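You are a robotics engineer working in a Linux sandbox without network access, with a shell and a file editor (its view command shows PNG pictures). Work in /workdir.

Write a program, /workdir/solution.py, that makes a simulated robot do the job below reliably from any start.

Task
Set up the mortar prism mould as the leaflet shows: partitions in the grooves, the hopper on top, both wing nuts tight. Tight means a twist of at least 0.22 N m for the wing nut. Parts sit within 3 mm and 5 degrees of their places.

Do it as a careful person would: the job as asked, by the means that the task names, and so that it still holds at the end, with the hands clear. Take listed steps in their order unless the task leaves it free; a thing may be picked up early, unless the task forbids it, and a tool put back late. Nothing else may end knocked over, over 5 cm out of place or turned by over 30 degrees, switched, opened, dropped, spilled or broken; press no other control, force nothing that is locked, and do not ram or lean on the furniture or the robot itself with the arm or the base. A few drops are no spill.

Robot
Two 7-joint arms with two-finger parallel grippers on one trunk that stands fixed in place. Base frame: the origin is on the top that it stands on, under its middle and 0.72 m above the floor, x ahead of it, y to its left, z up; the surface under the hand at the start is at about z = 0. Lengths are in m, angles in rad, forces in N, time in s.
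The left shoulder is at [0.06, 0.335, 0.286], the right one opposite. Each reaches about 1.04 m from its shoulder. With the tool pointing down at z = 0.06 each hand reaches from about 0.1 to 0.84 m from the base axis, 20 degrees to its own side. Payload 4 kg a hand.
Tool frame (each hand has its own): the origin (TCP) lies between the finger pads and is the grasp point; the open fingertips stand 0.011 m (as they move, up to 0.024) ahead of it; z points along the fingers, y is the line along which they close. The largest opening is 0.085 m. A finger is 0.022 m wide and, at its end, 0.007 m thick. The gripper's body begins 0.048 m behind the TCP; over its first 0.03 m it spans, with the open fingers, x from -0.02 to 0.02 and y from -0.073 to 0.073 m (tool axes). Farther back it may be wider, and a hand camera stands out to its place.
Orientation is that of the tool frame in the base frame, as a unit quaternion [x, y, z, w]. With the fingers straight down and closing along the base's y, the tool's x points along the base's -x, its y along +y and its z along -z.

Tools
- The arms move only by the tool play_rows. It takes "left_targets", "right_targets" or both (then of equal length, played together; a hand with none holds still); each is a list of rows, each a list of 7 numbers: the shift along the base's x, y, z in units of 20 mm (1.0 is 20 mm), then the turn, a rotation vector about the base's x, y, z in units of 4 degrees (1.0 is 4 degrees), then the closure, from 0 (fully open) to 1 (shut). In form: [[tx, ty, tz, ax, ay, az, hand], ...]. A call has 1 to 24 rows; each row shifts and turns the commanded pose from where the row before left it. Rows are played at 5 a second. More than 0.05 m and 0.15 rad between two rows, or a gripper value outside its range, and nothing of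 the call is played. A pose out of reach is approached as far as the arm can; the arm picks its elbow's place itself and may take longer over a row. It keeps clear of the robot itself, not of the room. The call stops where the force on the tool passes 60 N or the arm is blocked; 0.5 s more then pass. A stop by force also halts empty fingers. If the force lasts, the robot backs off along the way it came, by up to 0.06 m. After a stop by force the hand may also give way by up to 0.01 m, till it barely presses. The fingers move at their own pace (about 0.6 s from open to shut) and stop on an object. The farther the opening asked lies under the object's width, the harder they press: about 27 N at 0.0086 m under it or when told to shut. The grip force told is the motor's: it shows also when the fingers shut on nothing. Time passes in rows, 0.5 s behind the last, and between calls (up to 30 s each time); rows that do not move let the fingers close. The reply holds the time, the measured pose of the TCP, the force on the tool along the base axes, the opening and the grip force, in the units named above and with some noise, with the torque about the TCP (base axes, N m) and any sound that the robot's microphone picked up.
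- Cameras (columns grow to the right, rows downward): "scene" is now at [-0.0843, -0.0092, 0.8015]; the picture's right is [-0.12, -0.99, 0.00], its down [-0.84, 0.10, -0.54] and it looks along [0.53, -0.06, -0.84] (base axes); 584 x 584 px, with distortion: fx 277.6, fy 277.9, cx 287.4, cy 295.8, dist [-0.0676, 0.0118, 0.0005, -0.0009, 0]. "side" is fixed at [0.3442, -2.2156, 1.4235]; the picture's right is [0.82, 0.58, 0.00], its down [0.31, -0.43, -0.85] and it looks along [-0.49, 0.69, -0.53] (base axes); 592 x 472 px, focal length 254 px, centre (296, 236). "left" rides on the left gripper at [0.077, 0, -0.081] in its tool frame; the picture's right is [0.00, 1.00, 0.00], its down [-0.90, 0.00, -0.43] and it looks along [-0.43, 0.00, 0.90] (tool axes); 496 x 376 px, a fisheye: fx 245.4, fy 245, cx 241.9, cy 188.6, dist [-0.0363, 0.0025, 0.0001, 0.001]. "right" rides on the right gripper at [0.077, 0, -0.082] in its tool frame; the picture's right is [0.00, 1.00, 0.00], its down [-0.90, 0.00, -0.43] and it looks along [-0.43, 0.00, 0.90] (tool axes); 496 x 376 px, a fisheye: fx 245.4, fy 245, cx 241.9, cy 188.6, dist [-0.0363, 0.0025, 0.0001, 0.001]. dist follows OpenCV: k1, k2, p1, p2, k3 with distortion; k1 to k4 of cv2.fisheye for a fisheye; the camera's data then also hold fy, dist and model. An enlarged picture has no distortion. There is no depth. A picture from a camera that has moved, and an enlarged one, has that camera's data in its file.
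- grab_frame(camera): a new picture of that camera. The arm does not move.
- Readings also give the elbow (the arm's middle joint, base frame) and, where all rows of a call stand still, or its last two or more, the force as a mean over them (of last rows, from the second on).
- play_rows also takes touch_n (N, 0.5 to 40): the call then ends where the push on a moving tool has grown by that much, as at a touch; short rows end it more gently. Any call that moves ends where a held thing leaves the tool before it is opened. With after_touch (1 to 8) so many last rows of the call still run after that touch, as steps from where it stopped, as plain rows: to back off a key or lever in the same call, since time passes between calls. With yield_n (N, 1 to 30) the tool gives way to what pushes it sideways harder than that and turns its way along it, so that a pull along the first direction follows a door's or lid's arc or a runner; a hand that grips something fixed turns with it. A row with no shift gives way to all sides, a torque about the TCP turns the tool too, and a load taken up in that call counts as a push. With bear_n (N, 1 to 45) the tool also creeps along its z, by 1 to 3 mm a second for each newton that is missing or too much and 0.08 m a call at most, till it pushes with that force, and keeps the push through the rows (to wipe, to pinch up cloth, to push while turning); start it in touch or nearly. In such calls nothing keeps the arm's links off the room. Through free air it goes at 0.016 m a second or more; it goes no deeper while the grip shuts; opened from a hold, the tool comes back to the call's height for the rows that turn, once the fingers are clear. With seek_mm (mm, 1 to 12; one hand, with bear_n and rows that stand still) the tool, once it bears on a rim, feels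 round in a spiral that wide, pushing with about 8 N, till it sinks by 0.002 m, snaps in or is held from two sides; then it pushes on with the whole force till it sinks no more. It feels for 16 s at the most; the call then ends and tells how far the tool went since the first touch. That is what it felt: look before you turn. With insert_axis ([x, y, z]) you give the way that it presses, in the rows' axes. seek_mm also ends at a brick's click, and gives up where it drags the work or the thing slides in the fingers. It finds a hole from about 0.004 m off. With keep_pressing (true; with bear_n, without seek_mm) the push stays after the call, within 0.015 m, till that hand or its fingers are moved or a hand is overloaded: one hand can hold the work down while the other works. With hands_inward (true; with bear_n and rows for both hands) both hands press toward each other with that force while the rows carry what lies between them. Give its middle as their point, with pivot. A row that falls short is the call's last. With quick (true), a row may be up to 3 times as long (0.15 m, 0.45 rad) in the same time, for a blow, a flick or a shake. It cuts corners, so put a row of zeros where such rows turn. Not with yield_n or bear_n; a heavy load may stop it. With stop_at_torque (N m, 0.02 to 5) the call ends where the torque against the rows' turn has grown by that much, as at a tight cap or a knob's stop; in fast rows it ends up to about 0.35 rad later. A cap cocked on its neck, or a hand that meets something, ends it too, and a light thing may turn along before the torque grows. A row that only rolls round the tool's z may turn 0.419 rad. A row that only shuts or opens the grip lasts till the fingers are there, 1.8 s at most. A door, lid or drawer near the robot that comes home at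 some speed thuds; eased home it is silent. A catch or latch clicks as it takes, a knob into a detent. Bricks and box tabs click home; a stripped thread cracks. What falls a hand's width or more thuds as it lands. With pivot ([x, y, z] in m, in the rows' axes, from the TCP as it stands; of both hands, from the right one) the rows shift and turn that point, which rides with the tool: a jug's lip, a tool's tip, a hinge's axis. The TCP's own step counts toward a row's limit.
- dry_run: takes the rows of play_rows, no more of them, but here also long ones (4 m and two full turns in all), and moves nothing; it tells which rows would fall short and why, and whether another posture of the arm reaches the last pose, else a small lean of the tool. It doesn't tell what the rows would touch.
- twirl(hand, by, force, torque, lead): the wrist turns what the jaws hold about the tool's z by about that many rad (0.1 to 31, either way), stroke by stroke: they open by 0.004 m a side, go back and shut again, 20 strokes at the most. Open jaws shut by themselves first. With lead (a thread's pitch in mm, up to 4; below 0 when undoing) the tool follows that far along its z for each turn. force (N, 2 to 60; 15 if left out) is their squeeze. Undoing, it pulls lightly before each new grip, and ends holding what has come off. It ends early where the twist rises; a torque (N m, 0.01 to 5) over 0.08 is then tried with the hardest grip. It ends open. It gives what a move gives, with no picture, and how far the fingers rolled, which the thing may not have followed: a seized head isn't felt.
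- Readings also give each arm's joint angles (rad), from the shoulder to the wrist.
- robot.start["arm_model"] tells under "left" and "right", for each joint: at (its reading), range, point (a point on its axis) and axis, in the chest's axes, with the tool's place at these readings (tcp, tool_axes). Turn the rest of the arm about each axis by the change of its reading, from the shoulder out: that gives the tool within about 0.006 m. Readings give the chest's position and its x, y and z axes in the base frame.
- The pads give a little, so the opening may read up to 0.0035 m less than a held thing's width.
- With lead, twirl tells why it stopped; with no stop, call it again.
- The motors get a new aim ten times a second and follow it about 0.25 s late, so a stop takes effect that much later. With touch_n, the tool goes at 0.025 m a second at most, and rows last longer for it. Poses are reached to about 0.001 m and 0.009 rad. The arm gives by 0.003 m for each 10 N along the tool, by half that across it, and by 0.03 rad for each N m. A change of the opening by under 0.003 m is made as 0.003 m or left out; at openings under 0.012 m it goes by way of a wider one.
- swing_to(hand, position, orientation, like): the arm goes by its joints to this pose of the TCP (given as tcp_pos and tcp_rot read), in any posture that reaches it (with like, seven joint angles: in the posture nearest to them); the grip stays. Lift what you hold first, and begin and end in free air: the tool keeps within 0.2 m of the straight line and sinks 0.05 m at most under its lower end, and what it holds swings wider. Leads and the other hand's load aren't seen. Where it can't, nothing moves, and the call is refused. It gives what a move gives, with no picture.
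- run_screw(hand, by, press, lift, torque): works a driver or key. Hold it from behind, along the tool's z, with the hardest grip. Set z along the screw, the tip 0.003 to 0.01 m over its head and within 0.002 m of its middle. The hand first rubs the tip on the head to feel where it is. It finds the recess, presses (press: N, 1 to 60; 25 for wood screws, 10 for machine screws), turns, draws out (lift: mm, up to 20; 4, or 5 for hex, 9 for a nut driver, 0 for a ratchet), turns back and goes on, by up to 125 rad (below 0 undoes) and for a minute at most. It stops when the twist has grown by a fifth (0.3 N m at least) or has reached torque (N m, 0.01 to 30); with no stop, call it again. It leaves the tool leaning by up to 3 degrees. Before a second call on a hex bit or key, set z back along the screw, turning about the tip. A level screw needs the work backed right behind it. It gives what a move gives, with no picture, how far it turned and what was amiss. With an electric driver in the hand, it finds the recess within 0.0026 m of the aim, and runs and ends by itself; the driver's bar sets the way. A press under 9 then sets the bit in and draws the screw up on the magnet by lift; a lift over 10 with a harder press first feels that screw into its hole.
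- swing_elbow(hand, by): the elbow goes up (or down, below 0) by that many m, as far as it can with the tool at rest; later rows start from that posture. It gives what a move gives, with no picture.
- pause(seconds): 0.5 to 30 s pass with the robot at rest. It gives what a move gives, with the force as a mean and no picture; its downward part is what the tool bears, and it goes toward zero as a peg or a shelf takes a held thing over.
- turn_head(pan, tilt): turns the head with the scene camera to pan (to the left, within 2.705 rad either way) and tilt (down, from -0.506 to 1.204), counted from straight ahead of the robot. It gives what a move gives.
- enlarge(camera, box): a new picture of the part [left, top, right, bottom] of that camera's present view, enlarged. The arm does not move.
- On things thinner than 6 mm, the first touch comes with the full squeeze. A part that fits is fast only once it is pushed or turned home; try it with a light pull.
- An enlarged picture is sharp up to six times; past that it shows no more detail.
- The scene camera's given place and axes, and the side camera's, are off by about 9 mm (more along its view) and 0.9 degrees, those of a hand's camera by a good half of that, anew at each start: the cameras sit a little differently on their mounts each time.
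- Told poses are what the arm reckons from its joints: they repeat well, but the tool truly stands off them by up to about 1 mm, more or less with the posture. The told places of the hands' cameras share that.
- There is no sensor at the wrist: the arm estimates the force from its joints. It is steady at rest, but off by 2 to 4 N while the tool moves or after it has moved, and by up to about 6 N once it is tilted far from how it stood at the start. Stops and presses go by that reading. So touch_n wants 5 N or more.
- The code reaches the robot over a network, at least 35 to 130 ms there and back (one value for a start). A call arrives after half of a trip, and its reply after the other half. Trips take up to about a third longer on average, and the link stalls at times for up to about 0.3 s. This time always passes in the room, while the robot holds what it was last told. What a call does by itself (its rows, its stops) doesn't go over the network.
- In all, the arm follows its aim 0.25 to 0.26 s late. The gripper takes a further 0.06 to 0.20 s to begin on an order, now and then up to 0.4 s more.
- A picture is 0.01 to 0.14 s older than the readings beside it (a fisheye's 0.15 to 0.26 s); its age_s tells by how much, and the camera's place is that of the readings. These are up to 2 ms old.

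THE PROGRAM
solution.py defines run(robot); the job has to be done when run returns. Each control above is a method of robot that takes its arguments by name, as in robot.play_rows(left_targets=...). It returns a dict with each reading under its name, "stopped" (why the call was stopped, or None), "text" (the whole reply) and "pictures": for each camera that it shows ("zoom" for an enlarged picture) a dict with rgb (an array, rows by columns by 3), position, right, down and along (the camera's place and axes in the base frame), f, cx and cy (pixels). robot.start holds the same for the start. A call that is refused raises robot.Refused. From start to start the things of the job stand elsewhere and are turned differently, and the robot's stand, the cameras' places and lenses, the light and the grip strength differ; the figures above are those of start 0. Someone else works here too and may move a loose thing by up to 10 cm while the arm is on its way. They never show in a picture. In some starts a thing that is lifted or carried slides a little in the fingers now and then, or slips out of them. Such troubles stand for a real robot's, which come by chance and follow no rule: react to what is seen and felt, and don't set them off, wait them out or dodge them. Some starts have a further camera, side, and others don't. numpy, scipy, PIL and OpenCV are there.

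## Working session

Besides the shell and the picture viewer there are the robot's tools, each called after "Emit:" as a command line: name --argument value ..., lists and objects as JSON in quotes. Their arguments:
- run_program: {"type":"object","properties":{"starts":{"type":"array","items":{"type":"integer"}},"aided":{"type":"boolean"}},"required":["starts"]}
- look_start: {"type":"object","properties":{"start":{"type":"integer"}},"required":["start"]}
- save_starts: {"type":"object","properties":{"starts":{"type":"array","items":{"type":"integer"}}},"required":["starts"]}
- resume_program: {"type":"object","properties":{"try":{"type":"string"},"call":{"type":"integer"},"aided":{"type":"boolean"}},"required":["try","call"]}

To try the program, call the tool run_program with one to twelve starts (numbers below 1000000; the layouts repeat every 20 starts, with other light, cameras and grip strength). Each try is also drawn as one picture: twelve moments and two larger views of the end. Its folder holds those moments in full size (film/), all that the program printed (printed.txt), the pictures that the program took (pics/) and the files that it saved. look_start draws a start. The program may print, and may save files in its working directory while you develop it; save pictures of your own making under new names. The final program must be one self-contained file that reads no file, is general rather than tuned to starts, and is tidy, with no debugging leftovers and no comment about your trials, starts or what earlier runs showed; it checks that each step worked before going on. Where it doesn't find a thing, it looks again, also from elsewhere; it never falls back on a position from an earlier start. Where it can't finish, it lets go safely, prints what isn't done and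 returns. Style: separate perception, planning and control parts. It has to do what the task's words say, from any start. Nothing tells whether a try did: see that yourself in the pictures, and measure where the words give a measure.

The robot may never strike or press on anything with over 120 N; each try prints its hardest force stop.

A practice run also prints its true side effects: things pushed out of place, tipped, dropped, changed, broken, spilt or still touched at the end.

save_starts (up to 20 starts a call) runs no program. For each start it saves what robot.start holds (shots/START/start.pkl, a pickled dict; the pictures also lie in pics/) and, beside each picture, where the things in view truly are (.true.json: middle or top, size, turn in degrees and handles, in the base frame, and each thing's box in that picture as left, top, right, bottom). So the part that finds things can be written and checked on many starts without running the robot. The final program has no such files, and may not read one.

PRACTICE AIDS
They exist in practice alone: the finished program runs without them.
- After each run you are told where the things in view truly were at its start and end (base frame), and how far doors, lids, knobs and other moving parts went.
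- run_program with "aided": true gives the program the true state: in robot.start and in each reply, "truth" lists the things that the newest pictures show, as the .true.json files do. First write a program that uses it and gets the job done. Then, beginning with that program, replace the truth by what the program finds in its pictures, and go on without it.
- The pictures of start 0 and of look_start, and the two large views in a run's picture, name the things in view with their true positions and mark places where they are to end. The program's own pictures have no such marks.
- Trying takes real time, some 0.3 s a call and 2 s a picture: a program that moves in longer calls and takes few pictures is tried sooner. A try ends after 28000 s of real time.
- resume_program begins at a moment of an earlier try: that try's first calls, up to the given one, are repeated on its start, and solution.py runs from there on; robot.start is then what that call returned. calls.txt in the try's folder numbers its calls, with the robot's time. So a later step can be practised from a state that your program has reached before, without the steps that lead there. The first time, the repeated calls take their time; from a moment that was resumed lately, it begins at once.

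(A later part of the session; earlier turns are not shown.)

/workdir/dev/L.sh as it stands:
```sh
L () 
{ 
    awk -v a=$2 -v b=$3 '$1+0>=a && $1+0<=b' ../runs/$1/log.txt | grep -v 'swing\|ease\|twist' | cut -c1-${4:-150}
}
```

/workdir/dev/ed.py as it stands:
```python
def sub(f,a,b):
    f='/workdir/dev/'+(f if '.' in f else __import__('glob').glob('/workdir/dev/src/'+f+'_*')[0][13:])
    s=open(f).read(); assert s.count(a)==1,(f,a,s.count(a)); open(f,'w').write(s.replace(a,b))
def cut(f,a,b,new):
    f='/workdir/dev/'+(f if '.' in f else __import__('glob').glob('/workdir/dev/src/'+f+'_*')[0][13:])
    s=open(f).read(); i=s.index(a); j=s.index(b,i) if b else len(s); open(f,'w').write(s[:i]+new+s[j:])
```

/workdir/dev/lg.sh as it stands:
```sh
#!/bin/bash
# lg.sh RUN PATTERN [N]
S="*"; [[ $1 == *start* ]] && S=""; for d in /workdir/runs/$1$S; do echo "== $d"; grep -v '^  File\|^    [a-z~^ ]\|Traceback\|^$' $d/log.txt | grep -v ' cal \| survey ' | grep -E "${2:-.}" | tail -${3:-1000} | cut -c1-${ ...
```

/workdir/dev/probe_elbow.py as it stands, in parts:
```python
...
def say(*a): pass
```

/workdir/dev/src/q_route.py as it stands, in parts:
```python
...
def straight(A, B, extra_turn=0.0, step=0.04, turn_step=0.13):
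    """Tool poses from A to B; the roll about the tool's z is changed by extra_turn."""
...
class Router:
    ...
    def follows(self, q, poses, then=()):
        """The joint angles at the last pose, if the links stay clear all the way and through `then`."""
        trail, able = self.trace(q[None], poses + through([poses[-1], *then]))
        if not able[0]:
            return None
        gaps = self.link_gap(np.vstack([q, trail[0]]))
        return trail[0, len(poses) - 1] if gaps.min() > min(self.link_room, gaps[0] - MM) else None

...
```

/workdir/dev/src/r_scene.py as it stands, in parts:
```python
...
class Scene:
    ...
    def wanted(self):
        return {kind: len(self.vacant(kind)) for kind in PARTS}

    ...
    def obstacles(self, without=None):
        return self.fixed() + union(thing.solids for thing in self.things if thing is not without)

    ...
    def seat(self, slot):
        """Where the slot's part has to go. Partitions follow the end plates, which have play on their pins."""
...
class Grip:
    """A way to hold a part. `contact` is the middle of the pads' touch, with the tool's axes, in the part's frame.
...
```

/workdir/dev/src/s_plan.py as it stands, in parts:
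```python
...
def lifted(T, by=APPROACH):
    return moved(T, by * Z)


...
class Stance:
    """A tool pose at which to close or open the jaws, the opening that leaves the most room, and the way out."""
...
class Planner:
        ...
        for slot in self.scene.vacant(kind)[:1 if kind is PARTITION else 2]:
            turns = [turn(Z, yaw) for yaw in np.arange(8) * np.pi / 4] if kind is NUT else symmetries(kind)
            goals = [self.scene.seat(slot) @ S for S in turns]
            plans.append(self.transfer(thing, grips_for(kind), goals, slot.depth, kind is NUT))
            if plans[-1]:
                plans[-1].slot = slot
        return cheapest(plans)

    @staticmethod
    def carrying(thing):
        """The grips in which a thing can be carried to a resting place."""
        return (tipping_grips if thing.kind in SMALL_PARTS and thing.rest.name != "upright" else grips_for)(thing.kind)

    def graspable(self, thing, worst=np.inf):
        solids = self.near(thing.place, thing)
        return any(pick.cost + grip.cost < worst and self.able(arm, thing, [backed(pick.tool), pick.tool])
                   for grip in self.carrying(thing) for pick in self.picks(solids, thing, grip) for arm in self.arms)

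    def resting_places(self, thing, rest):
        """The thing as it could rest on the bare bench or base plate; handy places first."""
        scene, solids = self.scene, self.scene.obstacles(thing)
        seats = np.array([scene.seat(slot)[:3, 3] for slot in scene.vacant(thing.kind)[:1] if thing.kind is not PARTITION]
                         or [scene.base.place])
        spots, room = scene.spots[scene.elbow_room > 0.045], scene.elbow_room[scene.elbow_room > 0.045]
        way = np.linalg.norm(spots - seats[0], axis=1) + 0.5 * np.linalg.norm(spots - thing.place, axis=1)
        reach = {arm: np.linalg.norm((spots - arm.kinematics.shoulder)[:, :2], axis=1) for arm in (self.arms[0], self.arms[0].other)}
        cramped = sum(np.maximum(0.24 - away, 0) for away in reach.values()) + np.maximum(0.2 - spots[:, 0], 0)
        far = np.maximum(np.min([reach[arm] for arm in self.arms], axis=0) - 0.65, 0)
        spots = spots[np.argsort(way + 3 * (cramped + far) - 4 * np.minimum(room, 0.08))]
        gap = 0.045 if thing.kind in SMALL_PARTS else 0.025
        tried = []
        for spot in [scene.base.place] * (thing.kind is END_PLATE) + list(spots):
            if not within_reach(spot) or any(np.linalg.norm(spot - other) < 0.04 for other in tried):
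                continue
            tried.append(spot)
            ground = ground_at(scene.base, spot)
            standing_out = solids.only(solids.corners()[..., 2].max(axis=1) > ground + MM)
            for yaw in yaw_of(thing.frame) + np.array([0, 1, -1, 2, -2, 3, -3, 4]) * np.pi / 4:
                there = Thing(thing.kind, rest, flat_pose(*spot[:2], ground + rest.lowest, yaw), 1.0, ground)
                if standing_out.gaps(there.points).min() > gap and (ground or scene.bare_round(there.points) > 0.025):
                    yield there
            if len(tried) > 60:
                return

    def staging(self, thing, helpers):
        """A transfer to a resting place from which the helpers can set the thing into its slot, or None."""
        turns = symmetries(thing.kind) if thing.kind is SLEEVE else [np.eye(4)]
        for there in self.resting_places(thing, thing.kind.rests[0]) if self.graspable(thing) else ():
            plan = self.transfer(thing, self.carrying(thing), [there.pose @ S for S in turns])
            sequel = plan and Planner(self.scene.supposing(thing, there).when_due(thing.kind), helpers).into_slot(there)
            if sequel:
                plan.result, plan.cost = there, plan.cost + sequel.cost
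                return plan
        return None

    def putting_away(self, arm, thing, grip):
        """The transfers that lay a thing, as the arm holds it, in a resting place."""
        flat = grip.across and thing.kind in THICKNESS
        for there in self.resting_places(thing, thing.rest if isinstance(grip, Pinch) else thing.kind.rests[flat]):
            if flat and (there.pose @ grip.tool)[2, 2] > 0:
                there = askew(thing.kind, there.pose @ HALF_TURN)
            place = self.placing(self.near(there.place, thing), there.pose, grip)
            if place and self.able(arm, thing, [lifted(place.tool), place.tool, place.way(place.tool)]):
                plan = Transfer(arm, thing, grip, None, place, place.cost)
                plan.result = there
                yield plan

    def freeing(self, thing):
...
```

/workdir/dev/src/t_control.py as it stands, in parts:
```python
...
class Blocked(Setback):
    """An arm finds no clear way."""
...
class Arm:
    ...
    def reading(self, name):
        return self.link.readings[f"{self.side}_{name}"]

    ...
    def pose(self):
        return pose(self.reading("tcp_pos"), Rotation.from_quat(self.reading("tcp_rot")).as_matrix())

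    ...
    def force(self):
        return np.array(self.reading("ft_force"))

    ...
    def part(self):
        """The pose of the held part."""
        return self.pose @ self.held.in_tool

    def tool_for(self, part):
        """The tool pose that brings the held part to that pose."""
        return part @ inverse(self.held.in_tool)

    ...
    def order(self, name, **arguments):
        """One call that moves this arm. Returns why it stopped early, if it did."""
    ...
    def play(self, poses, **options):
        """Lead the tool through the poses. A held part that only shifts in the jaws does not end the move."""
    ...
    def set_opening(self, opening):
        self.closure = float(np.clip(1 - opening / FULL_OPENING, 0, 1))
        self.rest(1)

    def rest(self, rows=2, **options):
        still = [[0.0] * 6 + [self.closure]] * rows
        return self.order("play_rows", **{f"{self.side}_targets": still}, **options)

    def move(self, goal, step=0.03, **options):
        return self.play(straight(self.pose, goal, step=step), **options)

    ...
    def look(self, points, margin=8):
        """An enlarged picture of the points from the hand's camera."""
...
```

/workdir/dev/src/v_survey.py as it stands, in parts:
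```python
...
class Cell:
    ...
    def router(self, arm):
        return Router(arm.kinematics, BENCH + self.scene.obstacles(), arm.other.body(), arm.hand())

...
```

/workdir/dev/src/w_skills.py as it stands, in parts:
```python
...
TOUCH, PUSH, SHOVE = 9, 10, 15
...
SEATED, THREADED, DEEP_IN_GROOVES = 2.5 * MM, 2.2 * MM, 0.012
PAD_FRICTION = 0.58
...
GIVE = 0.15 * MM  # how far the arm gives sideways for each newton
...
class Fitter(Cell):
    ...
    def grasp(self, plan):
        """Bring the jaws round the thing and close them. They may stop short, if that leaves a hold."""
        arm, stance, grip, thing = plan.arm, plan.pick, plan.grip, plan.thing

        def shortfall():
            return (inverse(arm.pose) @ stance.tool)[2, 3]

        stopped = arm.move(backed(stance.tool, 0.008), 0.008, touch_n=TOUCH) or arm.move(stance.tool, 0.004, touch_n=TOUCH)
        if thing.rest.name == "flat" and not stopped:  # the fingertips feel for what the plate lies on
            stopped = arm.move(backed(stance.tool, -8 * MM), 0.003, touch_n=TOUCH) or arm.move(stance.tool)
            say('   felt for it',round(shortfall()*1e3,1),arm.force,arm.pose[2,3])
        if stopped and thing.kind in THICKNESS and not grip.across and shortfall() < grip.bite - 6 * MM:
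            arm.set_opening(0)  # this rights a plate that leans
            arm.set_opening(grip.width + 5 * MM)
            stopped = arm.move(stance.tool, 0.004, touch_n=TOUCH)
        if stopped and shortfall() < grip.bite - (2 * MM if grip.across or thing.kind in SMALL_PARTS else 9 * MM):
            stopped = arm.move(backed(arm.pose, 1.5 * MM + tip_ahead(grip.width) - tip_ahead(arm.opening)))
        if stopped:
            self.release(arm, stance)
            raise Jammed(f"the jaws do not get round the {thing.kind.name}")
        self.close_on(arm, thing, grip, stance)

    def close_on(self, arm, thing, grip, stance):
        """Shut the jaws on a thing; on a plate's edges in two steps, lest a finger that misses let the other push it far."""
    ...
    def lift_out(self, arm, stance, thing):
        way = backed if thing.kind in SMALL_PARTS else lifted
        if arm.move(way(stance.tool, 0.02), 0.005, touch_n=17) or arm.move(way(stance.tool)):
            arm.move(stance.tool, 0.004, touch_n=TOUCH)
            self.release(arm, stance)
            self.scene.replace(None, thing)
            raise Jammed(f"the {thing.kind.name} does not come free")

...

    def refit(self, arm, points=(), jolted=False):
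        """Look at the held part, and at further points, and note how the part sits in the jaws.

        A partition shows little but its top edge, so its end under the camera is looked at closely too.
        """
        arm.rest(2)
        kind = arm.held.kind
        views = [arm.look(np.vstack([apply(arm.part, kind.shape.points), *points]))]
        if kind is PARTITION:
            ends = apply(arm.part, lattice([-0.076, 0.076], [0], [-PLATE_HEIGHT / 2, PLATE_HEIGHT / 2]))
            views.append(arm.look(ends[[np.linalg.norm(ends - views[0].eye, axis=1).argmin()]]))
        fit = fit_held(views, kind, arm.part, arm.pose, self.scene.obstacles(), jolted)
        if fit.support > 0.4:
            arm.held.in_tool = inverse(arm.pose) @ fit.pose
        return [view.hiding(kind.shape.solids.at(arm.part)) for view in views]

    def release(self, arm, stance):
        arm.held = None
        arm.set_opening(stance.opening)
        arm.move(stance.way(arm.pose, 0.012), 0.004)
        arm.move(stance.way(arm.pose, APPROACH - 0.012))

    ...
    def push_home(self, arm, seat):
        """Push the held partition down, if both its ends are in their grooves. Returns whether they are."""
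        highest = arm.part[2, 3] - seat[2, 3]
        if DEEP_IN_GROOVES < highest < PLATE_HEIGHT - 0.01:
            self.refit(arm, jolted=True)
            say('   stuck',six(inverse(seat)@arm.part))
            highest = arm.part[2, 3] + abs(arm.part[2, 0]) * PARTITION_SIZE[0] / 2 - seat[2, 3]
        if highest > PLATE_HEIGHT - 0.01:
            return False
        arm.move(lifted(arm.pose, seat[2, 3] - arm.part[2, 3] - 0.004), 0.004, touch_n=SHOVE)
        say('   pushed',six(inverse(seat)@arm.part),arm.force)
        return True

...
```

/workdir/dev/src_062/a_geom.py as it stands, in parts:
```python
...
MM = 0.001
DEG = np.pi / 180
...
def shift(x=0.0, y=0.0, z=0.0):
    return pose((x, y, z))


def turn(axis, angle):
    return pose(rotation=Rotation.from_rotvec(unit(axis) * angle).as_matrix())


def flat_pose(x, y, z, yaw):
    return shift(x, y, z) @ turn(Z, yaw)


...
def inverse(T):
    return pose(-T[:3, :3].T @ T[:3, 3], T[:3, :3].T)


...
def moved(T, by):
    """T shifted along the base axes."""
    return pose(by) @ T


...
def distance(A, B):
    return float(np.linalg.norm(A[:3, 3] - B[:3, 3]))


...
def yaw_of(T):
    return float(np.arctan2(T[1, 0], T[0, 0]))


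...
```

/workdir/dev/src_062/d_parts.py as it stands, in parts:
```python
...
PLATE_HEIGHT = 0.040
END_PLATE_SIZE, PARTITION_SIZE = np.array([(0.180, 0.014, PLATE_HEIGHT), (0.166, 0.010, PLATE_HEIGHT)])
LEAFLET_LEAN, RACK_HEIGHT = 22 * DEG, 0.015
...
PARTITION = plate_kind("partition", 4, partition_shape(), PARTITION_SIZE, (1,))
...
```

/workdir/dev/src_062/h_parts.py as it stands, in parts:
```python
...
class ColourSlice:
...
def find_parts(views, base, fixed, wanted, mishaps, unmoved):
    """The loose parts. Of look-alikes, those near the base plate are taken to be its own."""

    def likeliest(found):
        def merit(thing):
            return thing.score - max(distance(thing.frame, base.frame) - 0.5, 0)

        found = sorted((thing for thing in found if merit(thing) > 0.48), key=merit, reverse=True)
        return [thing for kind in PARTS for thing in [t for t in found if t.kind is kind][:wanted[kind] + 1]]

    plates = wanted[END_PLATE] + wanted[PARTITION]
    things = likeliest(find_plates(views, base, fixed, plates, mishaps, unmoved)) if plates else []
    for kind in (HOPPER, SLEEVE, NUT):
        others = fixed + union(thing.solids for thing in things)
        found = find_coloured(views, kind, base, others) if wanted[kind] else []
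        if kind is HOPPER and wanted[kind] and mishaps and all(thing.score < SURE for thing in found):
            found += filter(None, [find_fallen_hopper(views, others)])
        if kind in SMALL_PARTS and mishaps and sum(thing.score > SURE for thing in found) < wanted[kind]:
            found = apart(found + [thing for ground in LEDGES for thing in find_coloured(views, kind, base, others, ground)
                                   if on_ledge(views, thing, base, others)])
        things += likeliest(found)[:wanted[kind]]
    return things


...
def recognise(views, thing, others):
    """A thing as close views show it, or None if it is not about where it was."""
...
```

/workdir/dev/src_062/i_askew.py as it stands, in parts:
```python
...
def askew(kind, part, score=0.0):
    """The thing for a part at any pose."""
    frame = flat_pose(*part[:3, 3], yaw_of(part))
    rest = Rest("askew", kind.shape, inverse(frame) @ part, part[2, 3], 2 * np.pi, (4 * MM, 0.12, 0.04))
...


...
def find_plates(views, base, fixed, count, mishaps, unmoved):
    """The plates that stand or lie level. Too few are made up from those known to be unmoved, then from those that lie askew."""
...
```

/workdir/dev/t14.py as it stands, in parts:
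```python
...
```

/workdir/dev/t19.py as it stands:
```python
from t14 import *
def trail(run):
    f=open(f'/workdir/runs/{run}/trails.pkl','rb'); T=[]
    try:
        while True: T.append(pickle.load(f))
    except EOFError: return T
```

View /workdir/pics/a.png

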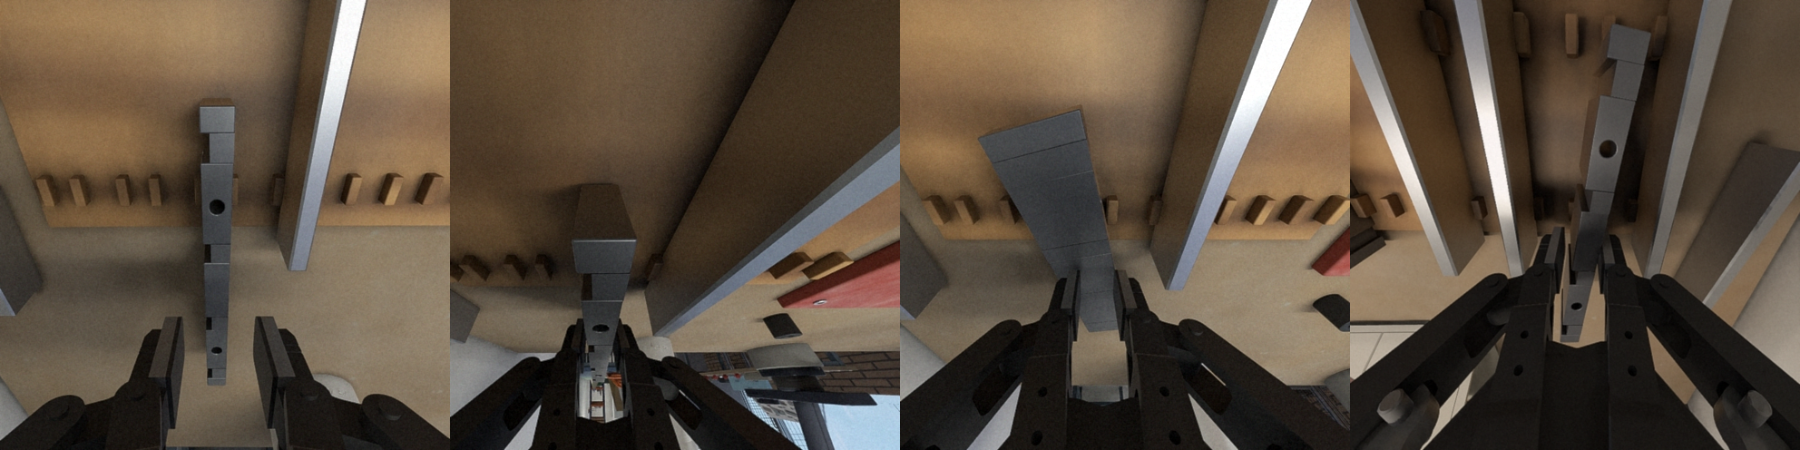

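```bash
cd /workdir/dev; export OMP_NUM_THREADS=1; python3 - <<'E'
from ed import *
cut('w','''    @staticmethod
    def draw_up(arm):''','''    def refit(self''','''    @staticmethod
    def draw_up(arm):
        """Raise the end of a jammed plate till it is free, by a long, steady pull, no harder than the pads can hold."""
        start, idle, most = arm.pose, arm.force, PAD_FRICTION * arm.reading("grasp_force")
        for _ in range(100):
            load = arm.force - idle
            if most + load[2] > 0:
                arm.move(moved(arm.pose, (*GIVE * load[:2], np.clip((most + load[2]) / 3, 1.2, 4) * MM)))
            resists = idle[2] - arm.force[2] > 0.6 * most
            if resists:
                arm.order("pause", seconds=20)
            say('   pull',round(distance(start,arm.pose)*1e3,1),arm.force-idle,round(most,1))
            if distance(start, arm.pose) > (0.065 if resists else 0.04):
                return

    def slide_to(self, arm, plate, grip):
        """Lead the open jaws along a plate to a grip; they may drag it a little. Returns the plate as it stands then."""
        for _ in range(3):
            poses = straight(arm.pose, plate.pose @ grip.tool, step=0.005)
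            if self.router(arm).follows(arm.joints, poses) is None:
                break
            arm.play(poses, touch_n=TOUCH)
            arm.rest(2)
            seen = recognise([arm.look(plate.points, margin=40)], plate, self.scene.obstacles()) or plate
            along, aside, _ = (inverse(plate.frame) @ seen.frame)[:3, 3]
            say('   slid',round(along*1e3,1),round(aside*1e3,1),six(inverse(plate.pose@grip.tool)@arm.pose))
            if abs(along) > 0.055 or abs(aside) > 0.01:
                break
            plate = askew(plate.kind, plate.pose @ shift(along))
            if abs((inverse(plate.pose) @ arm.pose @ inverse(grip.tool))[0, 3]) < 6 * MM:
                break
        return plate

    def work_loose(self, plan):
        """Free a plate, which the arm holds by an end, from what jams it. The jaws stay round it, lest it topple."""
        arm, grip = plan.arm, plan.grip
        self.draw_up(arm)
        arm.move(lifted(plan.pick.tool, -0.02), 0.004, touch_n=SHOVE)
        say('   lowered end',six(arm.pose),arm.force)
        middle = Grip(shift(-grip.contact[0, 3]) @ grip.contact, grip.bite, grip.width)
        plate = askew(plan.thing.kind, flat_pose(*arm.part[:2, 3], RACK_HEIGHT + 0.016, yaw_of(arm.part)))
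        arm.held = None
        arm.set_opening(grip.width + 3 * MM)
        arm.move(lifted(arm.pose, min((plate.pose @ middle.tool - arm.pose)[2, 3], 0)), 0.005, touch_n=TOUCH)
        arm.set_opening(grip.width + 8 * MM)
        plate = self.slide_to(arm, plate, middle)
        stance = Stance(arm.pose, plan.pick.opening, backed)
        self.close_on(arm, plate, middle, stance)
        self.lift_out(arm, stance, plate)
        self.refit(arm, jolted=True)

''')
sub('w','''            highest = arm.part[2, 3] + abs(arm.part[2, 0]) * PARTITION_SIZE[0] / 2 - seat[2, 3]
        if highest > PLATE_HEIGHT - 0.01:
            return False
''','''            highest = arm.part[2, 3] + abs(arm.part[2, 0]) * PARTITION_SIZE[0] / 2 - seat[2, 3]
        if highest > PLATE_HEIGHT - 0.01:
            return False
        if highest > DEEP_IN_GROOVES:  # it wedges unless it is level
            arm.move(arm.tool_for(arm.part @ turn(Y, np.arctan(arm.part[2, 0] / arm.part[2, 2]))), touch_n=SHOVE)
''')
E
source L.sh; L 062_start154 222 470 190 | grep -v "held \[\|mould\|misfit\|seated"
```

```text
 226 p47 323s  see partition upright (0.1714 0.3499 0.0211) -99 s0.87 was [-0.9  0.9  2.  -0.1 -0.1 -0.2]
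 230 p48 327s  see partition upright (0.1715 0.3498 0.0213) -99 s0.83 was [ 0.1  0.1  0.2 -0.2  0.  -0.1]
 230 p48 327s PLAN right slot pitch0 roll-9 bite20 open29 c4.6
 238 p48 337s SETBACK Lost('the jaws do not close on the partition as planned')
 265 p56 370s    elbow off [-0.0389 -0.0079  0.0515] [ 0.64  1.15  2.14  1.91 -0.95  1.9  -1.64] [ 0.72  1.01  2.02  1.92 -0.89  1.73 -1.76]
 268 p57 373s    elbow off [-0.0336  0.0184  0.0561] [ 1.2   1.15  2.11  1.88 -0.97  1.9  -1.98] [ 1.26  1.    1.97  1.88 -0.9   1.72 -2.1 ]
 271 p58 380s    elbow off [-0.0087  0.0123  0.0296] [ 1.35  1.15  1.86  1.4  -1.18  1.9  -2.69] [ 1.36  1.07  1.75  1.4  -1.1   1.81 -2.74]
 286 p64 396s survey end plate askew (0.1753 0.3334 0.0233) 83 s0.71; partition upright (0.4418 0.4973 0.0188) -167 s0.80; hopper upright (0.3180 -0.3251 -0.0021) 170 s0.80; sleeve upright (
 286 p64 396s   TRUE partition plate [0.17, 0.35, 0.02] 81.0 0 ('upright', array([272., 147.,  -1.]))
 286 p64 396s ----
 294 p66 420s  see partition upright (0.4418 0.4966 0.0199) -167 s0.86 was [ 0.1  0.7  1.1  1.5 -0.1  0.1]
 294 p66 420s PLAN left slot pitch0 roll-17 bite20 open32 c4.0
 299 p66 428s   grasp w=0.0099 22.6
 302 p66 432s    narrow or way out True
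 313 p70 446s    nosed [-2.5 -0.8 -1.1 -0.2 -3.1  0.2] [-0.7 -0.8 -3.3] [-0.15, -0.18, 0.54]
 314 p70 451s    felt [ 0.4  0.1 -9.7 -0.  -0.   0. ] [-4.1 -0.8 -2.5] [0.41, -0.34, 0.45]
 315 p71 451s      truth [([0.359, 0.007, 0.063], -90.0, 0)] [0.3591 0.0079 0.0631]
 316 p71 454s   lowered [ 0.1 -0.1  0.  -0.1 -0.1  0. ] [-2.7  1.2 -5. ]
 317 p71 455s    pushed [ 0.4  0.  -0.3 -0.1 -0.1  0. ] [-5.2  1.5  4.2]
 322 p72 459s ----
 322 p72 459s SETBACK Lost('no part for this step can be found and taken')
 356 p80 508s    elbow off [-0.0197 -0.0063  0.0275] [ 0.66  1.18  2.14  2.1  -0.93  1.81 -1.51] [ 0.7   1.11  2.08  2.11 -0.92  1.72 -1.57]
 359 p81 510s    elbow off [-0.0262  0.0073  0.0382] [ 1.26  1.23  2.15  2.06 -0.97  1.87 -1.62] [ 1.32  1.13  2.06  2.06 -0.94  1.74 -1.7 ]
 387 p88 565s survey partition askew (0.1547 0.3721 0.0223) -92 s0.76; partition upright (0.1739 0.3491 0.0201) -99 s0.61; hopper upright (0.3182 -0.3251 -0.0017) 170 s0.80; sleeve upright (
 387 p88 565s ----
 397 p90 600s  see partition upright (0.1704 0.3500 0.0197) -99 s0.89 was [-0.3 -3.7 -0.5  3.2  0.  -0.1]
 397 p90 600s PLAN NONE
 397 p90 600s ----
 406 p92 624s  see partition askew (0.1722 0.3501 0.0207) 81 s0.74 was [ 21.5  18.3  -1.7   1.   13.4 172.6]
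 421 p94 656s  see partition upright (0.1711 0.3495 0.0204) 81 s0.82 was [-0.8  1.  -0.4 -9.2  0.1 -0.1]
 421 p94 656s PLAN right slot pitch12 roll-10 bite20 open29 c6.2
 426 p94 669s   grasp w=0.0099 23.0
 429 p94 674s    narrow or way out True
 442 p98 696s    nosed [-2.9 -0.  -1.7 -0.2 -3.2  0.1] [ 1.4 -1.1 -4.9] [0.4, 0.29, 0.2]
 443 p98 700s    felt [-0.5 -0.1 -8.2  0.2  0.1  0.1] [ 1.7 -1.  -4. ] [0.2, 0.31, 0.2]
 444 p99 700s      truth [([0.409, 0.006, 0.073], 90.0, 1)] [0.4086 0.0066 0.064 ]
 445 p99 703s   lowered [-0.3  0.2 -4.4  0.3  0.2  0.1] [ 0.1 -0.8 -4.3]
 446 p99 704s    pushed [-0.1  0.3 -3.9  0.3  0.2  0.1] [ 0.1 -0.7 -4.3]
 451 p100 708s ----
 456 p101 715s  see hopper upright (0.3184 -0.3242 0.0002) 170 s0.99 was [-0.1 -0.9  1.9 -0.3  0.5 -0. ]
 456 p101 715s PLAN right slot pitch-12 roll0 bite18 open72 c1.9
 461 p101 722s   grasp w=0.0561 22.7
```

```bash
cd /workdir/dev; export OMP_NUM_THREADS=1; head -3 ../runs/062_start154/calls.txt | cut -c1-200; awk '$1+0>=226 && $1+0<=245' ../runs/062_start154/calls.txt | cut -c1-160;  python3 - <<'E'
from t19 import *
T=trail('062_start154')
def six(T): return np.r_[T[:3,3]*1000,Rotation.from_matrix(T[:3,:3]).as_rotvec()/DEG].round(1)
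n=0
for side,q,P,ps in T:
    if side=='right' and np.linalg.norm(P[:2,3]-(0.171,0.35))<0.05 and n<14: n+=1; print(six(P),'->',ps[-1][:3,3].round(4),len(ps),q.round(2))
E
```

```text
1 2.8 s play_rows
2 5.1 s play_rows
3 7.2 s play_rows
226 323.3 s enlarge
227 325.0 s play_rows
228 326.3 s play_rows
229 327.1 s play_rows
230 327.1 s enlarge
231 328.9 s play_rows
232 329.7 s play_rows
233 332.1 s play_rows
234 332.9 s play_rows
235 334.0 s play_rows
236 335.0 s play_rows
237 336.2 s play_rows
238 337.3 s play_rows
239 339.9 s play_rows
240 342.4 s play_rows
241 343.2 s play_rows
242 343.9 s play_rows
243 344.0 s grab_frame
244 346.3 s play_rows
245 347.8 s play_rows
[ 192.7  320.3  199.9 -132.  -112.7    8. ] -> [0.1819 0.3473 0.1137] 3 [ 1.1   1.11 -0.94  0.58  0.67  1.63 -0.16]
[ 192.6  321.1  199.9 -131.9 -112.7    8. ] -> [0.1808 0.3363 0.1097] 3 [ 1.1   1.11 -0.94  0.58  0.67  1.63 -0.16]
[ 180.6  335.7  108.9 -131.9 -112.7    8. ] -> [0.1811 0.3361 0.1099] 1 [ 1.1   1.22 -0.93  0.68  0.72  1.46 -0.2 ]
[ 181.6  336.9  109.6 -131.6 -112.5    8.5] -> [0.1727 0.3374 0.0535] 8 [ 1.1   1.22 -0.94  0.67  0.71  1.46 -0.19]
[ 174.3  336.6   66.  -132.3 -111.9    8.5] -> [0.1715 0.3376 0.0456] 6 [ 1.09  1.26 -0.91  0.74  0.72  1.37 -0.23]
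[ 174.3  337.    66.2 -132.3 -111.9    8.5] -> [0.1761 0.3367 0.0781] 3 [ 1.09  1.26 -0.91  0.74  0.72  1.37 -0.23]
[ 175.9  337.3   78.1 -132.3 -111.9    8.5] -> [0.1837 0.336  0.1305] 2 [ 1.09  1.25 -0.91  0.72  0.71  1.39 -0.22]
[ 183.8  336.   131.  -132.2 -111.8    8.5] -> [0.2878 0.0008 0.1826] 9 [ 1.1   1.2  -0.95  0.64  0.72  1.51 -0.19]
[ 186.5  331.   107.1 -124.6 -104.2   -0.8] -> [0.2184 0.326  0.1036] 4 [ 1.06  0.97 -0.45  1.1   0.15  0.93  0.01]
[ 186.4  331.1  106.9 -124.  -104.1   -1. ] -> [0.1832 0.343  0.1073] 1 [ 1.06  0.96 -0.45  1.11  0.15  0.93  0.02]
[ 182.3  342.8  106.9 -126.5 -106.1   -4.2] -> [0.1758 0.3561 0.0523] 8 [ 1.14  0.97 -0.4   1.06  0.18  0.96 -0.04]
[ 176.9  356.9   52.2 -126.5 -106.1   -4. ] -> [0.1748 0.358  0.0446] 2 [ 1.16  1.07 -0.38  1.03  0.2   0.89 -0.04]
[ 176.   357.1   48.1 -126.2 -105.6   -4.2] -> [0.1748 0.358  0.0646] 4 [ 1.16  1.07 -0.39  1.04  0.19  0.86 -0.04]
[ 173.8  358.7   64.6 -126.5 -105.8   -3.8] -> [0.1748 0.358  0.1096] 2 [ 1.16  1.05 -0.39  1.02  0.19  0.91 -0.04]
```

```bash
cd /workdir/dev; export OMP_NUM_THREADS=1; python3 - <<'E'
from ed import *
sub('w','''        if thing.rest.name == "flat" and not stopped:''','''        if not stopped and distance(arm.pose, stance.tool) > 5 * MM:
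            self.release(arm, stance)
            raise Blocked(f"the {arm.side} arm does not get to the {thing.kind.name}")
        if thing.rest.name == "flat" and not stopped:''')
sub('h','''    things = likeliest(find_plates(views, base, fixed, plates, mishaps, unmoved)) if plates else []
''','''    found = find_plates(views, base, fixed, plates, mishaps, unmoved) if plates else []
    things = likeliest(plate if wanted[plate.kind] else askew(PARTITION, plate.pose, plate.score) for plate in found)
''')
E
for s in 147 149 150; do ./lg.sh 062_start$s 'PLAN|SETB|TRUE| see |grasp w|slid|lowered end|left the' 4000 150 | grep -v "PLAN.*slot pitch.* c[0-3]\." | awk '/SETB/{print p2; print p1; print; n=2; next} n>0{print; n--; p1=p2=""; next} {p2=p1; p1=$0}' | grep .; echo; done
```

```text
 276 p60 437s   grasp w=0.0099 43.9
 305 p67 478s  see hopper upright (0.3709 -0.4086 0.0002) 170 s0.97 was [ 0.2  0.2  2.  -0.6 -0.4 -0.1]
 311 p67 486s SETBACK Jammed('the jaws do not get round the hopper')
 369 p84 569s  see hopper upright (0.4178 -0.3840 0.0001) -9 s0.98 was [-0.3  0.7  2.5  0.1 -0.1  0. ]
 374 p84 576s   grasp w=0.0559 43.5
 486 p99 735s   grasp w=0.0179 43.9
 487 p99 737s   ! play_rows stopped in row 5 (left hand): the held thing left the tool; the commanded pose is now the measured one
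 487 p99 737s SETBACK Lost('the wing nut slipped out of the jaws')
 568 p116 900s  see wing nut upright (0.3064 -0.3095 0.0100) 49 s0.91 was [ 1.5  0.9 -0.1 -0.1 -0.  -0.1]
 573 p116 908s   grasp w=0.0179 44.0
 577 p116 922s   ! swing_to heard: thud stopped (left hand): the held thing left the tool; the commanded pose is now the measured one
 577 p116 922s SETBACK Lost('the wing nut slipped out of the jaws')
 641 p133 1072s  see wing nut upright (0.2102 -0.2262 0.0100) 89 s0.91 was [ 1.7 -1.2  0.1 -0.  -0.   6.7]
 641 p133 1072s PLAN left slot pitch0 roll-0 bite10 open23 c4.7
 691 p139 1147s   grasp w=0.0129 44.1
 695 p139 1155s   ! play_rows heard: thud stopped in row 9 (right hand): the held thing left the tool; the commanded pose is now the measured one
 695 p139 1155s SETBACK Lost('the wing nut slipped out of the jaws')
 747 p156 1223s  see wing nut lying (0.4523 -0.2581 0.0088) 23 s0.89 was [-0.3  0.9  0.1  0.  11.7 -2.4]
 753 p157 1233s  see wing nut lying (0.4525 -0.2590 0.0090) 22 s0.88 was [-0.1 -0.9  0.1  0.   1.1 -0.3]
 775 p160 1262s  see wing nut upright (0.4540 -0.3139 0.0100) 160 s0.91 was [-0.7  1.7  0.  -0.  -0.   2.5]
 780 p160 1269s   grasp w=0.0179 43.4
 836 p163 1336s SETBACK Blocked('the right arm finds no clear way')
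 775 p160 1262s  see wing nut upright (0.4540 -0.3139 0.0100) 160 s0.91 was [-0.7  1.7  0.  -0.  -0.   2.5]
 780 p160 1269s   grasp w=0.0179 43.4
 873 p163 1374s SETBACK Blocked('the right arm finds no clear way')
 775 p160 1262s  see wing nut upright (0.4540 -0.3139 0.0100) 160 s0.91 was [-0.7  1.7  0.  -0.  -0.   2.5]
 780 p160 1269s   grasp w=0.0179 43.4
 910 p163 1412s SETBACK Blocked('the right arm finds no clear way')
 977 p168 1547s   ! play_rows stopped in row 1 (left hand): the held thing left the tool; the commanded pose is now the measured one

 195 p40 299s  see partition flat (0.3711 0.5691 0.0069) -142 s0.85 was [ 1.4 -0.1  0.2 -0.4  0.4 -0.1]
 195 p40 299s PLAN left edges pitch0 roll4 bite6 open57 c9.3
 204 p40 312s SETBACK Lost('the jaws do not close on the partition as planned')
 257 p56 383s   TRUE partition plate [0.481, 0.451, 0.023] -171.0 2 ('upright', array([-1.,  1., -2.]))
 257 p56 383s   TRUE partition plate [0.363, 0.583, 0.008] 35.0 92 ('flat', array([-0.,  0., -1.]))
 285 p62 443s  see partition flat (0.3612 0.5832 0.0105) -145 s0.73 was [ 0.4  0.1  4.4 -9.7 -0.9  0.6]
 285 p62 443s PLAN left edges pitch0 roll-9 bite8 open56 c8.9
 293 p62 460s SETBACK Lost('the jaws do not close on the partition as planned')
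 358 p78 561s   TRUE partition plate [0.481, 0.451, 0.023] -171.0 2 ('upright', array([-1.,  1., -1.]))
 358 p78 561s   TRUE partition plate [0.353, 0.597, 0.005] 25.0 90 ('askew', array([-0.,  1.,  1.]))
 372 p81 602s PLAN left edges pitch-12 roll1 bite6 open50 c11.8
 377 p81 610s   grasp w=0.0401 40.6
 386 p82 626s SETBACK Setback('the plate does not show in the hand that offers it')
 413 p87 668s  see partition flat (0.1171 0.0455 0.0059) -54 s0.77 was [-1.  -0.4  1.4 -0.2  0.8 -0.2]
 413 p87 668s PLAN left edges pitch0 roll0 bite8 open56 c6.6
 610 p125 976s   grasp w=0.0560 40.1
 612 p125 978s   ! play_rows stopped in row 2 (left hand): the held thing left the tool; the commanded pose is now the measured one
 612 p125 978s SETBACK Lost('the hopper slipped out of the jaws')
 685 p142 1102s  see hopper upright (0.2490 -0.1452 0.0001) 4 s0.99 was [ 0.3 -0.2  1.7  0.  -0.5 -0. ]
 689 p143 1105s  see hopper upright (0.2491 -0.1451 0.0004) 4 s0.97 was [ 0.2  0.1  0.3 -0.1  0.1  0. ]
 694 p143 1112s   grasp w=0.0560 39.6
 696 p143 1115s   ! play_rows stopped in row 2 (right hand): the held thing left the tool; the commanded pose is now the measured one
 696 p143 1115s SETBACK Lost('the hopper slipped out of the jaws')
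 751 p160 1206s  see hopper upright (0.2507 -0.1437 0.0004) 4 s0.98 was [ 1.3 -0.3  0.9 -0.4 -0.8 -0. ]
 756 p160 1213s   grasp w=0.0560 39.2

 216 p48 335s  see partition upright (0.4839 0.2622 0.0203) -89 s0.74 was [-0.1  0.8  1.4  3.8  0.   0.2]
 221 p48 346s   grasp w=0.0100 39.8
 248 p54 387s SETBACK Blocked('the right arm finds no clear way')
 256 p56 399s  see partition upright (0.2456 0.4102 0.0198) -3 s0.76 was [ 0.6 -0.5  0.3 -4.   0.1  0.3]
 256 p56 399s PLAN left slot pitch-25 roll-26 bite20 open34 c6.4
 261 p56 412s   grasp w=0.0100 39.9
 288 p64 446s SETBACK Lost('the partition does not sit right')
 347 p80 532s   TRUE partition plate [0.412, -0.094, 0.038] -92.0 1 ('upright', array([ 0.,  0., -4.]))
 356 p82 553s  see partition upright (0.4115 -0.0941 0.0373) -93 s0.99 was [ 0.5 -0.7  3.6 -1.2 -0.  -0. ]
 467 p102 725s   grasp w=0.0559 40.1
 491 p106 758s  see sleeve upright (0.4978 0.1121 0.0130) 0 s0.95 was [ 0.  -0.3  0.4  0.   0.1  0. ]
 499 p106 768s SETBACK Lost('the jaws do not close on the sleeve as planned')
 571 p123 892s  see sleeve upright (0.4679 0.0264 0.0130) 0 s0.91 was [-0.7 -0.3 -0.  -0.   0.  -0. ]
 576 p123 900s   grasp w=0.0219 39.5
```

```bash
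cd /workdir/dev; export OMP_NUM_THREADS=1; sed -n '/def grasp(/,/def take_hold/p' src/w_skills.py; timeout 300 python3 t7.py 9 18 2>&1 | tail -5; cat lim.py inject.py; ./build.sh hooks.py layouts.py inject.py lim.py
```

```text
    def grasp(self, plan):
        """Bring the jaws round the thing and close them. They may stop short, if that leaves a hold."""
        arm, stance, grip, thing = plan.arm, plan.pick, plan.grip, plan.thing

        def shortfall():
            return (inverse(arm.pose) @ stance.tool)[2, 3]

        stopped = arm.move(backed(stance.tool, 0.008), 0.008, touch_n=TOUCH) or arm.move(stance.tool, 0.004, touch_n=TOUCH)
        if not stopped and distance(arm.pose, stance.tool) > 5 * MM:
            self.release(arm, stance)
            raise Blocked(f"the {arm.side} arm does not get to the {thing.kind.name}")
        if thing.rest.name == "flat" and not stopped:  # the fingertips feel for what the plate lies on
            stopped = arm.move(backed(stance.tool, -8 * MM), 0.003, touch_n=TOUCH) or arm.move(stance.tool)
            say('   felt for it',round(shortfall()*1e3,1),arm.force,arm.pose[2,3])
        if stopped and thing.kind in THICKNESS and not grip.across and shortfall() < grip.bite - 6 * MM:
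            arm.set_opening(0)  # this rights a plate that leans
            arm.set_opening(grip.width + 5 * MM)
            stopped = arm.move(stance.tool, 0.004, touch_n=TOUCH)
        if stopped and shortfall() < grip.bite - (2 * MM if grip.across or thing.kind in SMALL_PARTS else 9 * MM):
            stopped = arm.move(backed(arm.pose, 1.5 * MM + tip_ahead(grip.width) - tip_ahead(arm.opening)))
        if stopped:
            self.release(arm, stance)
            raise Jammed(f"the jaws do not get round the {thing.kind.name}")
        self.close_on(arm, thing, grip, stance)

    def close_on(self, arm, thing, grip, stance):
        """Shut the jaws on a thing; on a plate's edges in two steps, lest a finger that misses let the other push it far."""
        for opening in (grip.width - 0.01, 0) if grip.across and thing.kind in THICKNESS else (0,):
            arm.set_opening(opening)
            excess = arm.opening - grip.width
            if opening: say('   edges',round(excess*1e3,1),arm.force,arm.pose[2,3])
            if not -5 * MM < excess < 3 * MM:
                self.release(arm, stance)
                raise (Jammed if excess > 0 else Lost)(f"the jaws do not close on the {thing.kind.name} as planned")
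        arm.held = Held(thing.kind, grip, inverse(grip.tool))
        self.scene.replace(thing)

    def take_hold(self, plan):
9 13s eL p-35|st(0.33,0.11)eL r8 c8.0|eR p-35 c4.2|pL|pL|pL p-12 r4|EDGES partition|hL|sL|sL|st(0.39,-0.12)wR|wR|st(0.45,-0.12)wR|wL
18 9s eL p-35|st(0.33,0.11)eL|eR p-35 c4.2|pL|pL|pL p35|EDGES partition|hR p-12|sL|sL|st(0.45,-0.10)wR|wR|st(0.52,0.44)wL p25|wL
LIMIT=2600
INJECT={}; RNG=[np.random.default_rng(0)]
_travel=Arm.travel
def travel(self,poses,still_clear):
    k=self.held and self.held.kind.name
    if k and INJECT.get(k) and len(poses)>2:
        INJECT[k]-=1; n=RNG[0].integers(0,len(poses)+1)
        if n: _travel(self,poses[:n],still_clear)
        say('INJECT',k,n,len(poses),six(self.part)); held,self.held=self.held,None
        self.set_opening(self.opening+.008); self.rest(2); self.held=held; self.set_opening(0)
    return _travel(self,poses,still_clear)
Arm.travel=travel
_survey=Cell.survey
def survey(self):
    _survey(self)
    if 'truth' in self.link.robot.start and self.scene.mishaps:
        seen={}
        for k,x in sorted(NOW['truth'].items()):
            if k[0]>NOW['p']-14 and 'roller' not in x['name'] and 'leaflet' not in x['name']: seen[(x['name'],tuple(np.round(x['centre'],2)))]=x
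        for x in seen.values():
            t=min([t for t in self.scene.things+self.scene.assembled()[1:] if t.kind.name in x['name']],key=lambda t:np.linalg.norm(t.place-x['centre']),default=None)
            e=t and (t.place-x['centre']+(0,0,.014*(t.kind is HOPPER)))*1e3
            if t is None or np.abs(e[:2]).max()>5 or abs(e[2])>5+8*(t.kind is NUT) or x.get('tilt') and 'plate' in x['name']: say('  TRUE',x['name'],x['centre'],x['yaw'],x.get('tilt'),t and (t.rest.name,e.round()))
Cell.survey=survey
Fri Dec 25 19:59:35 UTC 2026
```

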